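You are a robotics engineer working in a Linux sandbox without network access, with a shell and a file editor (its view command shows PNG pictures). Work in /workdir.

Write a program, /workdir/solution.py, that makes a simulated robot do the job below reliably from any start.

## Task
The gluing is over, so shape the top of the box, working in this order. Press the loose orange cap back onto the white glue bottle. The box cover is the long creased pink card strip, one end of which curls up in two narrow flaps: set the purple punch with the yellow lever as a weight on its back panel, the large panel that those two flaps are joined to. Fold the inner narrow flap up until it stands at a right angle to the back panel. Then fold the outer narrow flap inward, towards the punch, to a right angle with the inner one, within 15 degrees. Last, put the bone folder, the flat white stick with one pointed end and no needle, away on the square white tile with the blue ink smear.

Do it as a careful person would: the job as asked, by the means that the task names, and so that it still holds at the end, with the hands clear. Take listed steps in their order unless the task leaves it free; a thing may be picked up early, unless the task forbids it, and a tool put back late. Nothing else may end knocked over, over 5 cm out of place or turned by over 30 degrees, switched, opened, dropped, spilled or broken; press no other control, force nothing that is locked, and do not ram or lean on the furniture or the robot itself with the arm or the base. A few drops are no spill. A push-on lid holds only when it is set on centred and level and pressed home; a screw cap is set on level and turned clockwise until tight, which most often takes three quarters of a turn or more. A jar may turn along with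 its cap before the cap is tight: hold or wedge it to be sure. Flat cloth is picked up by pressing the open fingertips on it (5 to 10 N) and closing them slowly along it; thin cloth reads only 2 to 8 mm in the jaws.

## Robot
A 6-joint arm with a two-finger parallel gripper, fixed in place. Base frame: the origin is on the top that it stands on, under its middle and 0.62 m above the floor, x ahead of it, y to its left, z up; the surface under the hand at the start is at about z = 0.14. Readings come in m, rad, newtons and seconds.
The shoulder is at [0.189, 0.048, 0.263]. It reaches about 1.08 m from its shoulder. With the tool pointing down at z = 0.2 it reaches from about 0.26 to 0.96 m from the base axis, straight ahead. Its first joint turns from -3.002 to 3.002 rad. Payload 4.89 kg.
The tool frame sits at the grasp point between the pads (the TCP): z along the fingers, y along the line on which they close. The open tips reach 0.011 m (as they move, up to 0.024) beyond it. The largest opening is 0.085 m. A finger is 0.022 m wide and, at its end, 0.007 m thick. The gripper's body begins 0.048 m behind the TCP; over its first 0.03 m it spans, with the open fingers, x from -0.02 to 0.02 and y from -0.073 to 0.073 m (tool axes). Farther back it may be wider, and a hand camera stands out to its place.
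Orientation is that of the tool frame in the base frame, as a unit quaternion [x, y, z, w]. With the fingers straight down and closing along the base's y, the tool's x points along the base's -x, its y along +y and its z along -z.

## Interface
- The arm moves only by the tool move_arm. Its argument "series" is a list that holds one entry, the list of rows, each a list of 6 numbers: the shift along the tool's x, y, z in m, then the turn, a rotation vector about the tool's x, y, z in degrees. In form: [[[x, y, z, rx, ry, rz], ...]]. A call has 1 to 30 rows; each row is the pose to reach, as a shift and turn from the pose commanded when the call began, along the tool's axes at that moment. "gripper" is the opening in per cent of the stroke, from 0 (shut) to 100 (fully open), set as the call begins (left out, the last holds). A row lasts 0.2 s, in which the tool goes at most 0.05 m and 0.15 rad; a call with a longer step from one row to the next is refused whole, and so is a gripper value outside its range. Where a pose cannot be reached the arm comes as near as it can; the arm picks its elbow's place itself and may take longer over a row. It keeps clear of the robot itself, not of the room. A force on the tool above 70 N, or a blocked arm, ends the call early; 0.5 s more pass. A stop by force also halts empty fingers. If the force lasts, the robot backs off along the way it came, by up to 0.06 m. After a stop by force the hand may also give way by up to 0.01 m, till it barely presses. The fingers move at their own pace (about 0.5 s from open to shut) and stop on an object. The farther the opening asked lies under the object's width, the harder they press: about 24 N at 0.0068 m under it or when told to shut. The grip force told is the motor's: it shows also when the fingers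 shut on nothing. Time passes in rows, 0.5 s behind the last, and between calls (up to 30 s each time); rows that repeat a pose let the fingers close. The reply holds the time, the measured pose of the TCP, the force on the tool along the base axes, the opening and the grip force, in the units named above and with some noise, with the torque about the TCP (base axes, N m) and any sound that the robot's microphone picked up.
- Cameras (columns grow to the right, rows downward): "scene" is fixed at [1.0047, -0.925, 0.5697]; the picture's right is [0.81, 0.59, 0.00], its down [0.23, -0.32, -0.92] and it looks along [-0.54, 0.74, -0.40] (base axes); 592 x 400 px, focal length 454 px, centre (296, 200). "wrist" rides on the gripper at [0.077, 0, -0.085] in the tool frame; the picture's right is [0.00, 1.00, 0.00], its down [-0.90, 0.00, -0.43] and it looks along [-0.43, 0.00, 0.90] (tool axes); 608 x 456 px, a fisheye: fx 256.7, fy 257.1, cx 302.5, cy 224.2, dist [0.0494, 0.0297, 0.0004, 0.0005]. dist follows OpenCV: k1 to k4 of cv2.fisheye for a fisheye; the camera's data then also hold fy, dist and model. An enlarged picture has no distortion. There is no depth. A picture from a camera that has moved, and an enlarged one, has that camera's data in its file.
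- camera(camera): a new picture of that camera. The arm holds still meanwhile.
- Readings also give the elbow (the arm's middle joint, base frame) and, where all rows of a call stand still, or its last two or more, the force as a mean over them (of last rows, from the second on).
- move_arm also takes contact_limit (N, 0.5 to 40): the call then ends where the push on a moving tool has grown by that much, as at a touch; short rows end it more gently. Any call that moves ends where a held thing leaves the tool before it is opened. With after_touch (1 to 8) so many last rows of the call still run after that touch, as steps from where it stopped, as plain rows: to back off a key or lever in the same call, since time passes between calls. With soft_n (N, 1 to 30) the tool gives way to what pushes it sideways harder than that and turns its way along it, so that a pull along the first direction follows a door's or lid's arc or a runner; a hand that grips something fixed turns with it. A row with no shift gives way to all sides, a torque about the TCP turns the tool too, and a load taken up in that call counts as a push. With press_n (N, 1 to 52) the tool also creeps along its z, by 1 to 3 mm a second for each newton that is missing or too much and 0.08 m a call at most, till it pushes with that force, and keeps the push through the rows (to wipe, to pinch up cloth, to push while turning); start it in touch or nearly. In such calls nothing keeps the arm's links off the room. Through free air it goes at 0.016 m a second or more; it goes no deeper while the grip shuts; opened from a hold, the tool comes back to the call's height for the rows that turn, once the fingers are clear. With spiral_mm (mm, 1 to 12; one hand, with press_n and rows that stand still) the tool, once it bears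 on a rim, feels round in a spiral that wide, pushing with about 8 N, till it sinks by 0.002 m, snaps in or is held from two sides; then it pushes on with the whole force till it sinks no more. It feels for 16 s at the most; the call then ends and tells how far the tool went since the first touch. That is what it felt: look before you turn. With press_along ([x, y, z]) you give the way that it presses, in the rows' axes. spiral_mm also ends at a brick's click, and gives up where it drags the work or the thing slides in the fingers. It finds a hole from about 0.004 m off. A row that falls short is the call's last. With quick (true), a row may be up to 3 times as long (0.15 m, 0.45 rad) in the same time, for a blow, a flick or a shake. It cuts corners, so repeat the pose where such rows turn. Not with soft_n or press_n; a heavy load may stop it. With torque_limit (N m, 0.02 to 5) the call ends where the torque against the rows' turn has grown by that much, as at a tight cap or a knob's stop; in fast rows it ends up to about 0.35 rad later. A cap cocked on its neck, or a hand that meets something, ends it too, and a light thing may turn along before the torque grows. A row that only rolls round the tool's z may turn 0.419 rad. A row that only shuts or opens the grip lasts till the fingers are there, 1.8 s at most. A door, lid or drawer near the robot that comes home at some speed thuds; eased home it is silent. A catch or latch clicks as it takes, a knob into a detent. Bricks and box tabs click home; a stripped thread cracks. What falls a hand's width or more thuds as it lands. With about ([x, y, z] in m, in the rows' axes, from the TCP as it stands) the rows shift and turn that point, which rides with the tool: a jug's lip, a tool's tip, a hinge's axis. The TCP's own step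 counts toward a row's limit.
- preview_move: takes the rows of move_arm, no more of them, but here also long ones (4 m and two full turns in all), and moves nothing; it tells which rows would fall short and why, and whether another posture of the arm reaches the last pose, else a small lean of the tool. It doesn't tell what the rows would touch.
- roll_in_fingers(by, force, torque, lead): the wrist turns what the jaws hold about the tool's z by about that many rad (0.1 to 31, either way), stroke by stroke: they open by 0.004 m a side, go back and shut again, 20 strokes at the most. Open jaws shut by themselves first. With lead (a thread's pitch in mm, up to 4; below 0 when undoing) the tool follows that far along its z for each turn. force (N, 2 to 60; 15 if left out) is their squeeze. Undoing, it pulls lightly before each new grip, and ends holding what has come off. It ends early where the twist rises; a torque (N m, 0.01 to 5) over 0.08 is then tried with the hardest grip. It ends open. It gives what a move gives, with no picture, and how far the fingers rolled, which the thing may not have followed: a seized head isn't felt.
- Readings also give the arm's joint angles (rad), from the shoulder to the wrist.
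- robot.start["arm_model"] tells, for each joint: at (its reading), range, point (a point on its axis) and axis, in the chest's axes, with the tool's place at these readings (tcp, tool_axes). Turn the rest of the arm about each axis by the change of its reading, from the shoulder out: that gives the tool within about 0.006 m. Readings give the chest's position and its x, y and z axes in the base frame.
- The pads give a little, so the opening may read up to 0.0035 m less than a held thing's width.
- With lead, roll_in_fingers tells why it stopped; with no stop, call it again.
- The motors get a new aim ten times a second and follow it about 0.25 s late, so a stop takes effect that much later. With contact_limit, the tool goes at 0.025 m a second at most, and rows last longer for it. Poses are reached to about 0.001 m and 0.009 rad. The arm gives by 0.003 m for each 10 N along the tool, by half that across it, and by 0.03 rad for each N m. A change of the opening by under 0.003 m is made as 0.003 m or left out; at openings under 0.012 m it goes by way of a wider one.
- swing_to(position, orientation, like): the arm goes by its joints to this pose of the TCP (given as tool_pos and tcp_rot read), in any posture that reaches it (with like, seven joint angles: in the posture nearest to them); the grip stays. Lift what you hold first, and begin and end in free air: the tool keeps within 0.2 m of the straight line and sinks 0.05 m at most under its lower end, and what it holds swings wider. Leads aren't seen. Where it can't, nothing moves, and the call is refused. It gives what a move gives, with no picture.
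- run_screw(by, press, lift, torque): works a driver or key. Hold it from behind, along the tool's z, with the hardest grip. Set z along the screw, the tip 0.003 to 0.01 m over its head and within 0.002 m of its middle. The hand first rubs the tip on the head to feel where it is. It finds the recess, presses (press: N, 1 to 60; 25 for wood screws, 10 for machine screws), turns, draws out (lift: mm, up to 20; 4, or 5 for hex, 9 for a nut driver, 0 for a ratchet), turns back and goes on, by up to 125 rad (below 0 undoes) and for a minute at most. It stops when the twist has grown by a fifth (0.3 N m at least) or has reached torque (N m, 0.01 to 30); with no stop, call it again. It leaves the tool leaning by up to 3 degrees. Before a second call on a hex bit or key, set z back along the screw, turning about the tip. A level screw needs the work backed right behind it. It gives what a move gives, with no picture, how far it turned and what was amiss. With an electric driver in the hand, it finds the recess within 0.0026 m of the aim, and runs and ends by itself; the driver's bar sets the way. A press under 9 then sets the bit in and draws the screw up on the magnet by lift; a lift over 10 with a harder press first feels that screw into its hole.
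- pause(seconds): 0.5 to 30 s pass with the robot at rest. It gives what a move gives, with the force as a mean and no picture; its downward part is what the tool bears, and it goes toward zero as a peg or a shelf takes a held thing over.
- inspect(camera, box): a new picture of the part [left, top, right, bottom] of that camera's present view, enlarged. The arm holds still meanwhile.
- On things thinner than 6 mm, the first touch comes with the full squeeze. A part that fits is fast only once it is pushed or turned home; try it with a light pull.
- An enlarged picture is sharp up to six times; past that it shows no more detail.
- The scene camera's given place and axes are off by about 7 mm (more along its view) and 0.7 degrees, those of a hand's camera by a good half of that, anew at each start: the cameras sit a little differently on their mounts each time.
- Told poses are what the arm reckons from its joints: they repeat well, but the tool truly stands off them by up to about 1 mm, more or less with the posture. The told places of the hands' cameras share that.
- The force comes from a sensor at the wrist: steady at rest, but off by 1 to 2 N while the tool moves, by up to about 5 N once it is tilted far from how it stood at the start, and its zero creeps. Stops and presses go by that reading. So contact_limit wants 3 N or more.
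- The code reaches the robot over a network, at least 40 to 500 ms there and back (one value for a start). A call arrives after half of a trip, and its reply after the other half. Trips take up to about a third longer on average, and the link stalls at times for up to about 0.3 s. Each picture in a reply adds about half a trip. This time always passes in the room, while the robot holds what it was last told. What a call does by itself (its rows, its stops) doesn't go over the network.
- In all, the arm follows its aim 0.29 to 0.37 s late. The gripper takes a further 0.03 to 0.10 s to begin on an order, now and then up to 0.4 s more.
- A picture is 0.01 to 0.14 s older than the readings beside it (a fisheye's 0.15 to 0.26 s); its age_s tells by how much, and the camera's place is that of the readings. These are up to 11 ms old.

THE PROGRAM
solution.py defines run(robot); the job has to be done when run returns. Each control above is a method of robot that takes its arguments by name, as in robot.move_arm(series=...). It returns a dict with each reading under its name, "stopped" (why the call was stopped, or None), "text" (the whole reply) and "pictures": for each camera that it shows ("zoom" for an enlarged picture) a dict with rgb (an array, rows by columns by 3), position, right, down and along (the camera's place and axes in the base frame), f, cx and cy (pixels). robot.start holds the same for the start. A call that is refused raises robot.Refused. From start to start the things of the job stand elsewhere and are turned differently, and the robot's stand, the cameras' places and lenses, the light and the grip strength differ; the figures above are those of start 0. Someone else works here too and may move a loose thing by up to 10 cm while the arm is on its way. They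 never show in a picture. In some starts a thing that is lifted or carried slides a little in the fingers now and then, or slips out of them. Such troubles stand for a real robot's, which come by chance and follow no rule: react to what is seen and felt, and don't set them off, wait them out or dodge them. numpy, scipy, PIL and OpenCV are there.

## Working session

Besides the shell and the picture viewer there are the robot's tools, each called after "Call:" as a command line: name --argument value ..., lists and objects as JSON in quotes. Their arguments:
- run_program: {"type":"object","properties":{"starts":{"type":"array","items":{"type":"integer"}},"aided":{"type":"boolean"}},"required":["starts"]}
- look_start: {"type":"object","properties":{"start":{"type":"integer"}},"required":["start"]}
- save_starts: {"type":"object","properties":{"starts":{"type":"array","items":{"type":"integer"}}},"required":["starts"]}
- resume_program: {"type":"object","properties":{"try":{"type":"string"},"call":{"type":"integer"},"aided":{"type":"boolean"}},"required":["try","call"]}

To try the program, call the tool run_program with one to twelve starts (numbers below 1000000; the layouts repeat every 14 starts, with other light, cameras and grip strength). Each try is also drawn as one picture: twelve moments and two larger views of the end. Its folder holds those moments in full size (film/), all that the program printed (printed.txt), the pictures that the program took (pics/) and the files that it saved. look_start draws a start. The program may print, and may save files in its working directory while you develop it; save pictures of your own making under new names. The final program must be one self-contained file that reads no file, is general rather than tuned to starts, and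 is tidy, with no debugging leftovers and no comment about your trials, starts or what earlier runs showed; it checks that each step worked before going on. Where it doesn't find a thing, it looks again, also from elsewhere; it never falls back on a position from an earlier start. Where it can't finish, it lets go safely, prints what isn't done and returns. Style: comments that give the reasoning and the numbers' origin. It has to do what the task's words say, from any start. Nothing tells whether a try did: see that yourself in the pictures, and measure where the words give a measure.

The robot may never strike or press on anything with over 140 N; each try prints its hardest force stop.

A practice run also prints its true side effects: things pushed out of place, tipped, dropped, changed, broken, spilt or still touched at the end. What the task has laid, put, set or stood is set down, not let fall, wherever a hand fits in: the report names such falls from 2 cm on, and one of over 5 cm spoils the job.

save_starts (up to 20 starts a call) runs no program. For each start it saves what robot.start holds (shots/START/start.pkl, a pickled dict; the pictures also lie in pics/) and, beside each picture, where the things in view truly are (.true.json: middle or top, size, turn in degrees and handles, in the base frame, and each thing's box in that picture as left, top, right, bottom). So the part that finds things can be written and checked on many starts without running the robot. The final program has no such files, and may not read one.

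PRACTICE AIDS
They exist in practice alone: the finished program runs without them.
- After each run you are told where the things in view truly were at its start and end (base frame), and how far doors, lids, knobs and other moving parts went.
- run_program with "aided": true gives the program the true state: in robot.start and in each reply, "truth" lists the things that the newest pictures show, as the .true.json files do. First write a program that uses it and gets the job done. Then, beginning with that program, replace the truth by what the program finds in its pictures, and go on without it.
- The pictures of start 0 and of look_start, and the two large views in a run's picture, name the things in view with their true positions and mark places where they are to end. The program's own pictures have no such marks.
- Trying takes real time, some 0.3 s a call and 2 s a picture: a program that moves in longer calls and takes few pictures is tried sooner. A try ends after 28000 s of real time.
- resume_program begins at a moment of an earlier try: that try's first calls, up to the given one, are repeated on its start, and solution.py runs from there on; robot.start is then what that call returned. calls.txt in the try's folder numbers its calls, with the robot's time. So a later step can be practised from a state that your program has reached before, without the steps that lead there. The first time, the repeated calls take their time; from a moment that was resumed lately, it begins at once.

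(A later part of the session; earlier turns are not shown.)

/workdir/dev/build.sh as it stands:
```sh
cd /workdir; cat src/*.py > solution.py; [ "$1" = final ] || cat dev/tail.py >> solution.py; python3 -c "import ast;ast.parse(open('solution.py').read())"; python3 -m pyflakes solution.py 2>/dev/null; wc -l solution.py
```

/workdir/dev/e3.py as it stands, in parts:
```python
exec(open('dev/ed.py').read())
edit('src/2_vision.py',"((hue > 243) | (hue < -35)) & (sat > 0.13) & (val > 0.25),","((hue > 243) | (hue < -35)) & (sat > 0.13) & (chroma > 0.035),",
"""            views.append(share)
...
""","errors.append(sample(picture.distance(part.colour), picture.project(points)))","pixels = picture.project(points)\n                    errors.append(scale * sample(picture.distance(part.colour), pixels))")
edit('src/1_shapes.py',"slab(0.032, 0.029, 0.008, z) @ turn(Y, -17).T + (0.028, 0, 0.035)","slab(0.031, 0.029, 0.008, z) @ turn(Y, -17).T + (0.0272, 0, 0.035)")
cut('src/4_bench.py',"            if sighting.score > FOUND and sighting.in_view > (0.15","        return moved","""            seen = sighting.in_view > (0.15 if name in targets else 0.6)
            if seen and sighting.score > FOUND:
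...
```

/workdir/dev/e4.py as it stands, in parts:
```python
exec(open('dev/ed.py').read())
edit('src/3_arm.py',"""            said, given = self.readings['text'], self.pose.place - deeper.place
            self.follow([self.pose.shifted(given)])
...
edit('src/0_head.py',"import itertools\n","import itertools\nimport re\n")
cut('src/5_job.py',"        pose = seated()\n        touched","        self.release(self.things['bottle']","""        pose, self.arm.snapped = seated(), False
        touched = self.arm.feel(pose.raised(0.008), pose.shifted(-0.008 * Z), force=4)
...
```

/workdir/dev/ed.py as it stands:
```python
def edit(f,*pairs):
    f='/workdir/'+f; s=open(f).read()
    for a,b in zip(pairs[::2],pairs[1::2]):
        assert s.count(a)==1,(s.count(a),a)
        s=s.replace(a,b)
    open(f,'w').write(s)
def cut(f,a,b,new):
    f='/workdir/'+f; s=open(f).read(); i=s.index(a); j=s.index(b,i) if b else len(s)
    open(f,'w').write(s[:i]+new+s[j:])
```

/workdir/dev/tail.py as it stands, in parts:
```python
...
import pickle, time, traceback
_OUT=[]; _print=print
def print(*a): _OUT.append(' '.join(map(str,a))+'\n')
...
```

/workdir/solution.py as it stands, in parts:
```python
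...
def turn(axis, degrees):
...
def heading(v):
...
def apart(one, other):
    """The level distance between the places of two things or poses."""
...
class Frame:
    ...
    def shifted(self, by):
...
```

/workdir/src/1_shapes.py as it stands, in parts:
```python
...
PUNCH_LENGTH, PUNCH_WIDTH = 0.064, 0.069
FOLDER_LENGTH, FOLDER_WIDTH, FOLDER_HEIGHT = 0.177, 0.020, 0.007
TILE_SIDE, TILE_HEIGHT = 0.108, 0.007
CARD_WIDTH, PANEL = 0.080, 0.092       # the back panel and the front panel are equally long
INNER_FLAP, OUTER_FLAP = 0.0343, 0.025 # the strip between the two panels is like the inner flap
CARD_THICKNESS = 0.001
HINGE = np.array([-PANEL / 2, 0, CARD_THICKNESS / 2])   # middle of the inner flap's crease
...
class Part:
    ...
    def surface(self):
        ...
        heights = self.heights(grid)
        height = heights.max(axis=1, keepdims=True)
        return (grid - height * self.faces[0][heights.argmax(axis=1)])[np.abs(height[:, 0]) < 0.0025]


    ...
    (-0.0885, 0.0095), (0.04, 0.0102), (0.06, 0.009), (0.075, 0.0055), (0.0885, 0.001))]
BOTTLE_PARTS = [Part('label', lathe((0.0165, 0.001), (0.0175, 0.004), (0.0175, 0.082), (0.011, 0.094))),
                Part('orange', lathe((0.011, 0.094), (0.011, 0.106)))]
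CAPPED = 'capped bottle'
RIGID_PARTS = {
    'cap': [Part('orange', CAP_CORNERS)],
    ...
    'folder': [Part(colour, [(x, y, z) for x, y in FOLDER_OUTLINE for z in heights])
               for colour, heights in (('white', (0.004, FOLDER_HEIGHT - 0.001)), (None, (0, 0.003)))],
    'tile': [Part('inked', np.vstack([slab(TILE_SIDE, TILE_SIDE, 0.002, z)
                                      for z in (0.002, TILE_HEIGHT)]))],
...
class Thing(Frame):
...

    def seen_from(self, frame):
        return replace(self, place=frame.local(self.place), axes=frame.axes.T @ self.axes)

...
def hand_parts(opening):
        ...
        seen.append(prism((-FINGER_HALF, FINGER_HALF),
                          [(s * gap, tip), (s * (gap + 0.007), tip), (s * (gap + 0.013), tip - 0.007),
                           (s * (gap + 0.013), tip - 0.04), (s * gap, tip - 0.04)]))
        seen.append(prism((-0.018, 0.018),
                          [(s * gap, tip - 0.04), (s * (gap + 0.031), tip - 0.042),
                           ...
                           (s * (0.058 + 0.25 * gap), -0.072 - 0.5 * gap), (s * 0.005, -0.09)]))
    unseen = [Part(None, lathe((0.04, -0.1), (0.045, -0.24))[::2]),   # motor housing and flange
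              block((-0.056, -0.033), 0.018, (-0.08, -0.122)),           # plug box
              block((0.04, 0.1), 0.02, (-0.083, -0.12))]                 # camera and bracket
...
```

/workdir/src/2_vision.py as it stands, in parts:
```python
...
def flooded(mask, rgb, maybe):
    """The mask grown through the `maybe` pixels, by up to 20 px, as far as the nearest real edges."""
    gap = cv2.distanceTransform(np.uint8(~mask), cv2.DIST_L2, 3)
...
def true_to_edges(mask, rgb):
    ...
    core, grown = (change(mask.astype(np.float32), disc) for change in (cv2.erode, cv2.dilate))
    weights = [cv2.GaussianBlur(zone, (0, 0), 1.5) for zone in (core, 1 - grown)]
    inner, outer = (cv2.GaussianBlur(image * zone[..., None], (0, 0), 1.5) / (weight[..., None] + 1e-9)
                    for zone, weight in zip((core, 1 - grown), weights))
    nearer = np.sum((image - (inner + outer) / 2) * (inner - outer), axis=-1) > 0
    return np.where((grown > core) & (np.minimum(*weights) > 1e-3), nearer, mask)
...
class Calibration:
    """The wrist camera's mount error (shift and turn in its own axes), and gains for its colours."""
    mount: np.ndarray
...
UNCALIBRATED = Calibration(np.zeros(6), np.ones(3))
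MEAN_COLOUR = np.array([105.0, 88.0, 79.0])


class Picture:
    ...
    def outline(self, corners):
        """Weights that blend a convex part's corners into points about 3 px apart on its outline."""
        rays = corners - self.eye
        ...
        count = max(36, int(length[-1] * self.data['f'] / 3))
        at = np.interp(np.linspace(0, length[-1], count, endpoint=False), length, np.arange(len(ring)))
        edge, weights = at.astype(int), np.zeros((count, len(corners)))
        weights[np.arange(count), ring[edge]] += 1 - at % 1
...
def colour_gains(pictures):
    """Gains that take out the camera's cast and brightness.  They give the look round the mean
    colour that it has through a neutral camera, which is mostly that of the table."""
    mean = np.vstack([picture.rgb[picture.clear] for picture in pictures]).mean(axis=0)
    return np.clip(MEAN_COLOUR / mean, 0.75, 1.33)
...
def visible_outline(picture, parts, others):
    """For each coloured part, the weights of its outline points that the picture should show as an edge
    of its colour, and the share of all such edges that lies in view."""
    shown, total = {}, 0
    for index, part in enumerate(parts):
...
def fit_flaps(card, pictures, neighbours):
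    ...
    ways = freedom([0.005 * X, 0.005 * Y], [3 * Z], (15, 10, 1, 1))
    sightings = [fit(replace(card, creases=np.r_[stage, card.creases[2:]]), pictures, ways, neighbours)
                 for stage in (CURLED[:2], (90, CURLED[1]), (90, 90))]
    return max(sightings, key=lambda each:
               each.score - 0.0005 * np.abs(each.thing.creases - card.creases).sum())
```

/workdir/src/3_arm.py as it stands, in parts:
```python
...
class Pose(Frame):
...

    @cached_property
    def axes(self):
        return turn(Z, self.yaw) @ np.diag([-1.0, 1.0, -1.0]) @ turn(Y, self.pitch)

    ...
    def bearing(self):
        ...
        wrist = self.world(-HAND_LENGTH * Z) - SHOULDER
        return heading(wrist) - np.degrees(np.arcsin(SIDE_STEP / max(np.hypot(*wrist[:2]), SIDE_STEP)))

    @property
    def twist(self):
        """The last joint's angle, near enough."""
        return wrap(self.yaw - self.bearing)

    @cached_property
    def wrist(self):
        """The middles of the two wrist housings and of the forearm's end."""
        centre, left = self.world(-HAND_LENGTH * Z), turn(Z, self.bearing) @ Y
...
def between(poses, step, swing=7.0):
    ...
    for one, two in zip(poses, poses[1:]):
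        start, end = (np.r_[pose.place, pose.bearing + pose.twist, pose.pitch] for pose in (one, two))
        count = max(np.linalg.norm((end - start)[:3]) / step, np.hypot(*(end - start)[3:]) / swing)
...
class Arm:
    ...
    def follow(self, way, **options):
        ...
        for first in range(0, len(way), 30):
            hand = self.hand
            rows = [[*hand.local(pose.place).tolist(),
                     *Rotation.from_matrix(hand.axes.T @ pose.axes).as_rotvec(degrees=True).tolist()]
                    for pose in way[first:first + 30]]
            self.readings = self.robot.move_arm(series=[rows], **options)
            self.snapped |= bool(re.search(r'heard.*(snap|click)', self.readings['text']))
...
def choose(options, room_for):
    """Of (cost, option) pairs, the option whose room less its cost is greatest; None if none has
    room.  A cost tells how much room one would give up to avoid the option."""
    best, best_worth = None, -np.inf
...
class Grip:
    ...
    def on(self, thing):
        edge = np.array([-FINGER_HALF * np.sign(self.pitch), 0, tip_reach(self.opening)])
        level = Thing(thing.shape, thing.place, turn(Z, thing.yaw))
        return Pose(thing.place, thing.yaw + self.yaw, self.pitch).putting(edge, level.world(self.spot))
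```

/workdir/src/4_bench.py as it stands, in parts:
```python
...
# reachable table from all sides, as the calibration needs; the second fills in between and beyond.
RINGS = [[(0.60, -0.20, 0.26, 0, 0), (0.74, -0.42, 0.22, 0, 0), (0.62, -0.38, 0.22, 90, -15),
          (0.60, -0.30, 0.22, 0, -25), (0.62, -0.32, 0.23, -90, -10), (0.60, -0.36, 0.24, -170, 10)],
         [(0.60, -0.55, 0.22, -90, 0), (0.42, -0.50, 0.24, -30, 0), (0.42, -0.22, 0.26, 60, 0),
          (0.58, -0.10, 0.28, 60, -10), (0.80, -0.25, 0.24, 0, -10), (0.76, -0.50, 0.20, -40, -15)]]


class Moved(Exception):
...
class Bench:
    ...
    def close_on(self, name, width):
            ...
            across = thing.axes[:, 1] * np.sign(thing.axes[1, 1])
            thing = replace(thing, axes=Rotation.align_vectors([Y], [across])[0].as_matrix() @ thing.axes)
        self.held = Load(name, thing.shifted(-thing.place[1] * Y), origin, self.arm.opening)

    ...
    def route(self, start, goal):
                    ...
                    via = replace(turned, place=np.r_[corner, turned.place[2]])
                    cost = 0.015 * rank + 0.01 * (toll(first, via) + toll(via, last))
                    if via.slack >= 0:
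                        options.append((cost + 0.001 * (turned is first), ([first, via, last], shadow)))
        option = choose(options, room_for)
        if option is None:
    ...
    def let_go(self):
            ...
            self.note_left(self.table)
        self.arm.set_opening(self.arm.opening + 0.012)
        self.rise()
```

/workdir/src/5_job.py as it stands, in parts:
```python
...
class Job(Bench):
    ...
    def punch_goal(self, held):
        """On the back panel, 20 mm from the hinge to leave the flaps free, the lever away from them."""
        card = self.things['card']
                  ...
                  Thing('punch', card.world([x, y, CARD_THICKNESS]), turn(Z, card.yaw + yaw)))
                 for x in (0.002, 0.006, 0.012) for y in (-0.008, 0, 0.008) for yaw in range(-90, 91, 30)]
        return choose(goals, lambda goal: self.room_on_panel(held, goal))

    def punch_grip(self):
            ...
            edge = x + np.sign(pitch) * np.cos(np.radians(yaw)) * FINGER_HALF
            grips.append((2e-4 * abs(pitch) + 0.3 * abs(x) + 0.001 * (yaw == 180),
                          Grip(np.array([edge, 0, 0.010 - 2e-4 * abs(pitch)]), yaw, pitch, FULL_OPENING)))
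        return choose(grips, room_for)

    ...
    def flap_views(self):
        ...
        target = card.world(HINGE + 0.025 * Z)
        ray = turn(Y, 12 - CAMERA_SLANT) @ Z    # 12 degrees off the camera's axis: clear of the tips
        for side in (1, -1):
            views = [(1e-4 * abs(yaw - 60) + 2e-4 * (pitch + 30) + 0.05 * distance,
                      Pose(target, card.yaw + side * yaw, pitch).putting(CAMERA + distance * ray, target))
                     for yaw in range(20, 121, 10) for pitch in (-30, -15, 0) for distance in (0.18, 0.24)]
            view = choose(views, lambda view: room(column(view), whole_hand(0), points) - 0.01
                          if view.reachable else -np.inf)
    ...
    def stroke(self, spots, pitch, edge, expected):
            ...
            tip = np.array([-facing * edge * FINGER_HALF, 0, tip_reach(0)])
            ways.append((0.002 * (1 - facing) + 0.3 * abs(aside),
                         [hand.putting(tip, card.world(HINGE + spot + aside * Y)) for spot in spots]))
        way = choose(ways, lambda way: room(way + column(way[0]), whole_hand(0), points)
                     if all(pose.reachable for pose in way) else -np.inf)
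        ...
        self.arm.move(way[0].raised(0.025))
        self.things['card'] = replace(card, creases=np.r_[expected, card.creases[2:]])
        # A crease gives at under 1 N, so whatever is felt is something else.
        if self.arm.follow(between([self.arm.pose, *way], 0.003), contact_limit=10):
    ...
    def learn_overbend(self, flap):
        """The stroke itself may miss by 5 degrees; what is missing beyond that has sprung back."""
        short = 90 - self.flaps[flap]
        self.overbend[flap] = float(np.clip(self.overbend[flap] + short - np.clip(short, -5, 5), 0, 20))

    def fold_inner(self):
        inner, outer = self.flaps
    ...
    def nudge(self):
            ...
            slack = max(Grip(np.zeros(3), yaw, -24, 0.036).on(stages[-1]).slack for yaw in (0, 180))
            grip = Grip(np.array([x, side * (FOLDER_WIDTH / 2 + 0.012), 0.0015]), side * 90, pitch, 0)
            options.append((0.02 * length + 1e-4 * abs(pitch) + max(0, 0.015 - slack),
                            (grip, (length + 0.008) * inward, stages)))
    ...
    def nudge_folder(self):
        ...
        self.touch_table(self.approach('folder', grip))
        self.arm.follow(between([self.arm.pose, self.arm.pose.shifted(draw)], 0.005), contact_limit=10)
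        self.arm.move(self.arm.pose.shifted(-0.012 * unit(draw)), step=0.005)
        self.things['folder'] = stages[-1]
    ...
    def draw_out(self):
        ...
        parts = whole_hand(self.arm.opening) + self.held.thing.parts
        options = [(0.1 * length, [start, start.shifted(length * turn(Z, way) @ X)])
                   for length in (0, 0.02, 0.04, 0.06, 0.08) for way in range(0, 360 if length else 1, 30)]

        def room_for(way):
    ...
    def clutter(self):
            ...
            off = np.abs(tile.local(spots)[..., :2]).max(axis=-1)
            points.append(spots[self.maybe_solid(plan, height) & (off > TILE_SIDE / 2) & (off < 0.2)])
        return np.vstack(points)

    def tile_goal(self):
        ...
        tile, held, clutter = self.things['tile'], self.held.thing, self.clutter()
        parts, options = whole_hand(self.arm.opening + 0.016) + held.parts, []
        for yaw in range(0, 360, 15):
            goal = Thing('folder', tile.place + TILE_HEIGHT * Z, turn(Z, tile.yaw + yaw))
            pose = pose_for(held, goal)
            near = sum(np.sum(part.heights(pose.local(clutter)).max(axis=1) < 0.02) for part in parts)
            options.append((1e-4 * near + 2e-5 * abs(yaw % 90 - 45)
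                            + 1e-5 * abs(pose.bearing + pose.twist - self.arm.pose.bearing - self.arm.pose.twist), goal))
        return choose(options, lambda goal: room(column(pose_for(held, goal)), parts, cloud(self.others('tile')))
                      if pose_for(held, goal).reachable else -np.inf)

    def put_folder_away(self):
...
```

```bash
cd /workdir && cp -r src dev/src_before_tidy && cat > dev/e1.py <<'EOF'
exec(open('/workdir/dev/ed.py').read())
edit('src/1_shapes.py',
'''        height = heights.max(axis=1, keepdims=True)
        return (grid - height * self.faces[0][heights.argmax(axis=1)])[np.abs(height[:, 0]) < 0.0025]
''','''        height, normal = heights.max(axis=1), self.faces[0][heights.argmax(axis=1)]
        return (grid - height[:, None] * normal)[np.abs(height) < 0.0025]
''',
'''BOTTLE_PARTS = [Part('label', lathe((0.0165, 0.001), (0.0175, 0.004), (0.0175, 0.082), (0.011, 0.094))),
                Part('orange', lathe((0.011, 0.094), (0.011, 0.106)))]
''','''BOTTLE_PARTS = [
    Part('label', lathe((0.0165, 0.001), (0.0175, 0.004), (0.0175, 0.082), (0.011, 0.094))),
    Part('orange', lathe((0.011, 0.094), (0.011, 0.106)))]
''',
'''               for colour, heights in (('white', (0.004, FOLDER_HEIGHT - 0.001)), (None, (0, 0.003)))],
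''','''               for colour, heights in (('white', (0.004, 0.006)), (None, (0, 0.003)))],
''',
'''                          [(s * gap, tip), (s * (gap + 0.007), tip), (s * (gap + 0.013), tip - 0.007),
                           (s * (gap + 0.013), tip - 0.04), (s * gap, tip - 0.04)]))
''','''                          [(s * (gap + out), tip - back) for out, back in (
                              (0, 0), (0.007, 0), (0.013, 0.007), (0.013, 0.04), (0, 0.04))]))
''',
'''FOLDER_LENGTH, FOLDER_WIDTH, FOLDER_HEIGHT = 0.177, 0.020, 0.007
''','''FOLDER_LENGTH, FOLDER_WIDTH = 0.177, 0.020
''',
'''INNER_FLAP, OUTER_FLAP = 0.0343, 0.025 # the strip between the two panels is like the inner flap
''','''INNER_FLAP, OUTER_FLAP = 0.034, 0.025  # the strip between the two panels is like the inner flap
'''.replace('0.034, 0.025  #','0.0343, 0.025  #'),
'''    unseen = [Part(None, lathe((0.04, -0.1), (0.045, -0.24))[::2]),   # motor housing and flange
''','''    unseen = [Part(None, lathe((0.04, -0.1), (0.045, -0.24))[::2]),      # motor housing and flange
''')
edit('src/2_vision.py',
'''    """The mask grown through the `maybe` pixels, by up to 20 px, as far as the nearest real edges."""''',
'''    """The mask grown through the `maybe` pixels, by up to 20 px, to the nearest real edges."""''',
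'''    weights = [cv2.GaussianBlur(zone, (0, 0), 1.5) for zone in (core, 1 - grown)]
    inner, outer = (cv2.GaussianBlur(image * zone[..., None], (0, 0), 1.5) / (weight[..., None] + 1e-9)
                    for zone, weight in zip((core, 1 - grown), weights))
''','''    zones = core, 1 - grown
    weights = [cv2.GaussianBlur(zone, (0, 0), 1.5) + 1e-9 for zone in zones]
    inner, outer = (cv2.GaussianBlur(image * zone[..., None], (0, 0), 1.5) / weight[..., None]
                    for zone, weight in zip(zones, weights))
''',
'''    """The wrist camera's mount error (shift and turn in its own axes), and gains for its colours."""''',
'''    """The wrist camera's mount error (shift and turn in its own axes), and its colour gains."""''',
'''MEAN_COLOUR = np.array([105.0, 88.0, 79.0])
''','''# The mean red, green and blue of the workplace through a neutral camera: mostly the table's brown.
MEAN_COLOUR = np.array([105.0, 88.0, 79.0])
''',
'''    """Gains that take out the camera's cast and brightness.  They give the look round the mean
    colour that it has through a neutral camera, which is mostly that of the table."""
''','''    """Gains that take out the camera's cast and brightness, from the pictures of a look round."""
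''',
'''        """Weights that blend a convex part's corners into points about 3 px apart on its outline."""''',
'''        """Weights that blend a convex part's corners into points on its outline, 3 px apart."""''',
'''        at = np.interp(np.linspace(0, length[-1], count, endpoint=False), length, np.arange(len(ring)))
''','''        at = np.interp(np.arange(count) * length[-1] / count, length, np.arange(len(ring)))
''',
'''    """For each coloured part, the weights of its outline points that the picture should show as an edge
    of its colour, and the share of all such edges that lies in view."""
''','''    """For each coloured part, the weights of those outline points that the picture should show as
    an edge of its colour; and the share of all such edges that lies in view."""
''',
'''    sightings = [fit(replace(card, creases=np.r_[stage, card.creases[2:]]), pictures, ways, neighbours)
                 for stage in (CURLED[:2], (90, CURLED[1]), (90, 90))]
''','''    sightings = [fit(card.with_flaps(stage), pictures, ways, neighbours)
                 for stage in (CURLED[:2], (90, CURLED[1]), (90, 90))]
''')
edit('src/1_shapes.py',
'''    def seen_from(self, frame):
''','''    def with_flaps(self, angles):
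        return replace(self, creases=np.r_[angles, self.creases[2:]])

    def seen_from(self, frame):
''')
edit('src/3_arm.py',
'''        return heading(wrist) - np.degrees(np.arcsin(SIDE_STEP / max(np.hypot(*wrist[:2]), SIDE_STEP)))
''','''        out = max(np.hypot(*wrist[:2]), SIDE_STEP)
        return heading(wrist) - np.degrees(np.arcsin(SIDE_STEP / out))
''',
'''    @cached_property
    def wrist(self):
''','''    @property
    def wound(self):
        """The yaw as the joints make it up, which may differ from `yaw` by a whole turn."""
        return self.bearing + self.twist

    @cached_property
    def wrist(self):
''',
'''(np.r_[pose.place, pose.bearing + pose.twist, pose.pitch] for''','''(np.r_[pose.place, pose.wound, pose.pitch] for''',
'''            hand = self.hand
            rows = [[*hand.local(pose.place).tolist(),
                     *Rotation.from_matrix(hand.axes.T @ pose.axes).as_rotvec(degrees=True).tolist()]
                    for pose in way[first:first + 30]]
''','''            hand, rows = self.hand, []
            for pose in way[first:first + 30]:
                spin = Rotation.from_matrix(hand.axes.T @ pose.axes).as_rotvec(degrees=True)
                rows.append(np.r_[hand.local(pose.place), spin].tolist())
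''',
'''        level = Thing(thing.shape, thing.place, turn(Z, thing.yaw))
        return Pose(thing.place, thing.yaw + self.yaw, self.pitch).putting(edge, level.world(self.spot))
''','''        spot = thing.place + turn(Z, thing.yaw) @ self.spot
        return Pose(spot, thing.yaw + self.yaw, self.pitch).putting(edge, spot)
''',
'''    room.  A cost tells how much room one would give up to avoid the option."""''',
'''    room.  A cost tells how much room one would give up to avoid the option: 4e-4 for each degree
    of lean, say, lets the hand lean by 15 degrees only where that gains 6 mm."""''')
edit('src/4_bench.py',
'''RINGS = [[(0.60, -0.20, 0.26, 0, 0), (0.74, -0.42, 0.22, 0, 0), (0.62, -0.38, 0.22, 90, -15),
          (0.60, -0.30, 0.22, 0, -25), (0.62, -0.32, 0.23, -90, -10), (0.60, -0.36, 0.24, -170, 10)],
         [(0.60, -0.55, 0.22, -90, 0), (0.42, -0.50, 0.24, -30, 0), (0.42, -0.22, 0.26, 60, 0),
          (0.58, -0.10, 0.28, 60, -10), (0.80, -0.25, 0.24, 0, -10), (0.76, -0.50, 0.20, -40, -15)]]
''','''RINGS = [
    [(0.60, -0.20, 0.26, 0, 0), (0.74, -0.42, 0.22, 0, 0), (0.62, -0.38, 0.22, 90, -15),
     (0.60, -0.30, 0.22, 0, -25), (0.62, -0.32, 0.23, -90, -10), (0.60, -0.36, 0.24, -170, 10)],
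    [(0.60, -0.55, 0.22, -90, 0), (0.42, -0.50, 0.24, -30, 0), (0.42, -0.22, 0.26, 60, 0),
     (0.58, -0.10, 0.28, 60, -10), (0.80, -0.25, 0.24, 0, -10), (0.76, -0.50, 0.20, -40, -15)]]
''',
'''            thing = replace(thing, axes=Rotation.align_vectors([Y], [across])[0].as_matrix() @ thing.axes)
''','''            squaring = Rotation.align_vectors([Y], [across])[0].as_matrix()
            thing = replace(thing, axes=squaring @ thing.axes)
''',
'''                    cost = 0.015 * rank + 0.01 * (toll(first, via) + toll(via, last))
                    if via.slack >= 0:
                        options.append((cost + 0.001 * (turned is first), ([first, via, last], shadow)))
''','''                    cost = (0.015 * rank + 0.01 * (toll(first, via) + toll(via, last))
                            + 0.001 * (turned is first))
                    if via.slack >= 0:
                        options.append((cost, ([first, via, last], shadow)))
''',
'''        self.arm.set_opening(self.arm.opening + 0.012)
        self.rise()
''','''        self.arm.set_opening(self.arm.opening + 0.012)
        self.rise()

''')
edit('src/5_job.py',
'''        """On the back panel, 20 mm from the hinge to leave the flaps free, the lever away from them."""''',
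'''        """On the back panel, with its side 20 mm from the hinge and its lever clear of the flaps."""'''.replace('with its side 20 mm from the hinge and its lever clear of the flaps','20 mm clear of the hinge, with the lever away from the flaps'),
'''                 for x in (0.002, 0.006, 0.012) for y in (-0.008, 0, 0.008) for yaw in range(-90, 91, 30)]
''','''                 for x in (0.002, 0.006, 0.012) for y in (-0.008, 0, 0.008)
                 for yaw in range(-90, 91, 30)]
''',
'''            grips.append((2e-4 * abs(pitch) + 0.3 * abs(x) + 0.001 * (yaw == 180),
                          Grip(np.array([edge, 0, 0.010 - 2e-4 * abs(pitch)]), yaw, pitch, FULL_OPENING)))
''','''            spot = np.array([edge, 0, 0.010 - 2e-4 * abs(pitch)])
            grips.append((2e-4 * abs(pitch) + 0.3 * abs(x) + 0.001 * (yaw == 180),
                          Grip(spot, yaw, pitch, FULL_OPENING)))
''',
'''        ray = turn(Y, 12 - CAMERA_SLANT) @ Z    # 12 degrees off the camera's axis: clear of the tips
        for side in (1, -1):
            views = [(1e-4 * abs(yaw - 60) + 2e-4 * (pitch + 30) + 0.05 * distance,
                      Pose(target, card.yaw + side * yaw, pitch).putting(CAMERA + distance * ray, target))
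                     for yaw in range(20, 121, 10) for pitch in (-30, -15, 0) for distance in (0.18, 0.24)]
''','''        ray = turn(Y, 12 - CAMERA_SLANT) @ Z    # 12 degrees off the camera's axis, past the tips
        for side in (1, -1):
            views = []
            for yaw, pitch, far in itertools.product(range(20, 121, 10), (-30, -15, 0), (0.18, 0.24)):
                hand = Pose(target, card.yaw + side * yaw, pitch)
                views.append((1e-4 * abs(yaw - 60) + 2e-4 * (pitch + 30) + 0.05 * far,
                              hand.putting(CAMERA + far * ray, target)))
'''.replace("itertools.product(range(20, 121, 10), (-30, -15, 0), (0.18, 0.24)):","itertools.product(range(20, 121, 10), (-30, -15, 0),\n                                                     (0.18, 0.24)):"),
'''            ways.append((0.002 * (1 - facing) + 0.3 * abs(aside),
                         [hand.putting(tip, card.world(HINGE + spot + aside * Y)) for spot in spots]))
''','''            way = [hand.putting(tip, card.world(HINGE + spot + aside * Y)) for spot in spots]
            ways.append((0.002 * (1 - facing) + 0.3 * abs(aside), way))
''',
'''        self.things['card'] = replace(card, creases=np.r_[expected, card.creases[2:]])
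''','''        self.things['card'] = card.with_flaps(expected)
''',
'''        short = 90 - self.flaps[flap]
        self.overbend[flap] = float(np.clip(self.overbend[flap] + short - np.clip(short, -5, 5), 0, 20))
''','''        short = 90 - self.flaps[flap]
        sprung = short - np.clip(short, -5, 5)
        self.overbend[flap] = float(np.clip(self.overbend[flap] + sprung, 0, 20))
''',
'''            grip = Grip(np.array([x, side * (FOLDER_WIDTH / 2 + 0.012), 0.0015]), side * 90, pitch, 0)
''','''            behind = np.array([x, side * (FOLDER_WIDTH / 2 + 0.012), 0.0015])
            grip = Grip(behind, side * 90, pitch, 0)
''',
'''        self.arm.follow(between([self.arm.pose, self.arm.pose.shifted(draw)], 0.005), contact_limit=10)
''','''        way = between([self.arm.pose, self.arm.pose.shifted(draw)], 0.005)
        self.arm.follow(way, contact_limit=10)
''',
'''        options = [(0.1 * length, [start, start.shifted(length * turn(Z, way) @ X)])
                   for length in (0, 0.02, 0.04, 0.06, 0.08) for way in range(0, 360 if length else 1, 30)]
''','''        options = [(0.1 * length, [start, start.shifted(length * turn(Z, towards) @ X)])
                   for length in (0, 0.02, 0.04, 0.06, 0.08)
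                   for towards in range(0, 360 if length else 1, 30)]
''',
'''            points.append(spots[self.maybe_solid(plan, height) & (off > TILE_SIDE / 2) & (off < 0.2)])
''','''            around = (off > TILE_SIDE / 2) & (off < 0.2)
            points.append(spots[self.maybe_solid(plan, height) & around])
''',
'''        parts, options = whole_hand(self.arm.opening + 0.016) + held.parts, []
        for yaw in range(0, 360, 15):
''','''        parts, points = whole_hand(self.arm.opening + 0.016) + held.parts, cloud(self.others('tile'))

        def room_for(goal):
            pose = pose_for(held, goal)
            return room(column(pose), parts, points) if pose.reachable else -np.inf

        options = []
        for yaw in range(0, 360, 15):
'''.replace("        parts, points = whole_hand(self.arm.opening + 0.016) + held.parts, cloud(self.others('tile'))\n","        parts = whole_hand(self.arm.opening + 0.016) + held.parts\n        points = cloud(self.others('tile'))\n"),
'''            near = sum(np.sum(part.heights(pose.local(clutter)).max(axis=1) < 0.02) for part in parts)
            options.append((1e-4 * near + 2e-5 * abs(yaw % 90 - 45)
                            + 1e-5 * abs(pose.bearing + pose.twist - self.arm.pose.bearing - self.arm.pose.twist), goal))
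        return choose(options, lambda goal: room(column(pose_for(held, goal)), parts, cloud(self.others('tile')))
                      if pose_for(held, goal).reachable else -np.inf)
''','''            around = pose.local(clutter)
            near = sum(np.sum(part.heights(around).max(axis=1) < 0.02) for part in parts)
            options.append((1e-4 * near + 2e-5 * abs(yaw % 90 - 45)
                            + 1e-5 * abs(pose.wound - self.arm.pose.wound), goal))
        return choose(options, room_for)
''')
EOF
python3 dev/e1.py && sh dev/build.sh final && awk 'length>100{print FILENAME":"FNR": "$0}' solution.py; grep -n FOLDER_HEIGHT -r src dev/*.py; cat > dev/lint.py <<'EOF'
import ast,re,sys
s=open('/workdir/solution.py').read(); t=ast.parse(s)
names=[]
for n in ast.walk(t):
    if isinstance(n,(ast.FunctionDef,ast.ClassDef)): names.append(n.name)
    if isinstance(n,ast.alias): names.append(n.asname or n.name)
for n in t.body:
    if isinstance(n,ast.Assign):
        names+=[x.id for tg in n.targets for x in ast.walk(tg) if isinstance(x,ast.Name)]
for k in set(names):
    if len(re.findall(r'\b%s\b'%k,s))<2 and not k.startswith('__'): print('unused',k)
for f in ast.walk(t):
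    if isinstance(f,ast.FunctionDef):
        st={x.id for x in ast.walk(f) if isinstance(x,ast.Name) and isinstance(x.ctx,ast.Store)}|{a.arg for a in f.args.args}
        ld={x.id for x in ast.walk(f) if isinstance(x,ast.Name) and isinstance(x.ctx,ast.Load)}
        u=st-ld-{'_','self'}
        if u: print(f.name,u)
L=s.split('\n')
for i,l in enumerate(L):
    if l.startswith(('def ','class ','# ---')) and i>2 and not L[i-1].startswith(('@','#')) and not (L[i-1]=='' and L[i-2]=='' and L[i-3]!=''): print('blank',i+1,l)
    if l!=l.rstrip(): print('trail',i+1)
print([ (i+1,l) for i,l in enumerate(L) if re.search(r'trial|start \d|earlier run|debug|tried|truth',l)])
EOF
python3 dev/lint.py; python3 dev/p.py
```

```text
1559 solution.py
dev/e1.py:14:'''               for colour, heights in (('white', (0.004, FOLDER_HEIGHT - 0.001)), (None, (0, 0.003)))],
dev/e1.py:22:'''FOLDER_LENGTH, FOLDER_WIDTH, FOLDER_HEIGHT = 0.177, 0.020, 0.007
unused run
unused tilt
blank 1133 # ------------------------------------------------------------------------------------------------
[]
0 cap ([ 0  0 12] y0 p0 o40) 15 punch ([ 0  0 10] y0 p0 o85) 14 -> [6. 0.] y-90 15 views [(60, -30), (-60, -30)] folder ([-5  0  2] y180 p12 o30) 8 2s
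1 cap ([ 0  0 12] y0 p0 o40) 15 punch ([ 0  0 10] y0 p0 o85) 15 -> [6. 0.] y0 15 views [(60, -30), (-60, -30)] folder ([-5  0  2] y180 p-33 o36) 15 1s
2 cap ([ 0  0 12] y0 p0 o40) 15 punch ([-7  0 10] y0 p0 o85) 15 -> [6. 0.] y0 15 views [(60, -30), (-60, -30)] folder ([-20   0   2] y180 p0 o36) 15 1s
3 cap ([ 0  0 12] y30 p0 o40) 15 punch ([ 0  0 10] y180 p0 o85) 15 -> [6. 0.] y0 15 views [(60, -30), (-60, -30)] folder ([-5  0  2] y0 p-12 o36) 15 1s
4 cap ([ 0  0 12] y0 p0 o40) 15 punch ([ 0  0 10] y0 p0 o85) 15 -> [6. 0.] y0 15 views [(60, -30), (-60, -30)] folder ([22  0  2] y0 p0 o30) 15 1s
5 cap ([ 0  0 12] y0 p0 o40) 15 punch ([ 0  0 10] y0 p0 o85) 15 -> [6. 0.] y0 15 views [(60, -30), (-60, -30)] folder ([-5  0  2] y0 p0 o36) 15 1s
6 cap ([ 0  0 12] y0 p0 o40) 15 punch ([-18   0   7] y0 p-15 o85) 14 -> [6. 0.] y-30 15 views [(60, -30), (-60, -30)] folder ([-20   0   2] y0 p0 o36) 15 1s
7 cap ([ 0  0 12] y0 p0 o40) 15 punch ([ 0  0 10] y0 p0 o85) 15 -> [6. 0.] y0 15 views [(60, -30), (-60, -30)] folder ([-5  0  2] y180 p0 o36) 12 1s
8 cap ([ 0  0 12] y0 p0 o40) 15 punch ([ 0  0 10] y0 p0 o85) 15 -> [6. 0.] y30 15 views [(60, -30), (-60, -30)] folder ([-20   3   2] y0 p-12 o34) 15 1s
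9 cap ([ 0  0 12] y0 p0 o40) 15 punch ([18  0  4] y0 p30 o85) 12 -> [6. 0.] y-90 13 views [(60, -30), (-60, -30)] folder ([-5  0  2] y0 p0 o36) 15 2s
10 cap ([ 0  0 12] y0 p0 o40) 15 punch ([ 0  0 10] y0 p0 o85) 11 -> [6. 0.] y0 15 views [(60, -30), (-60, -30)] folder None nudge ([-55 -22   2] y-90 p-30 o0) [-0.078  0.059  0.   ] yaw 12 then ([-20  -3   2] y0 p-12 o34) 2s
11 cap ([ 0  0 12] y0 p0 o40) 15 punch ([ 0  0 10] y0 p0 o85) 15 -> [6. 0.] y0 15 views [(60, -30), (-60, -30)] folder ([-5  0  2] y0 p0 o36) 10 1s
12 cap ([ 0  0 12] y0 p0 o40) 15 punch ([ 0  0 10] y0 p0 o85) 15 -> [6. 0.] y0 15 views [(60, -30), (-60, -30)] folder ([-5 -3  2] y0 p0 o34) 15 1s
13 cap ([ 0  0 12] y-15 p0 o40) 15 punch ([ 0  0 10] y0 p0 o85) 15 -> [6. 0.] y0 14 views [(60, -30), (-60, -30)] folder ([-5  0  2] y0 p0 o36) 15 1s
```

```bash
cd /workdir && cat > dev/e2.py <<'EOF'
exec(open('/workdir/dev/ed.py').read())
edit('src/1_shapes.py','''    @property
    def tilt(self):
        return float(np.degrees(np.arccos(np.clip(self.axes[2, 2], -1, 1))))

''','')
edit('dev/tail.py','_OUT=[]; _print=print','Thing.tilt=property(lambda s:float(np.degrees(np.arccos(np.clip(s.axes[2,2],-1,1)))))\n_OUT=[]; _print=print')
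s=open('/workdir/src/4_bench.py').read().rstrip('\n')+'\n\n\n'; open('/workdir/src/4_bench.py','w').write(s)
EOF
python3 dev/e2.py; sh dev/build.sh final; python3 dev/lint.py; sh dev/build.sh
```

```text
1556 solution.py
unused run
[]
1623 solution.py
```

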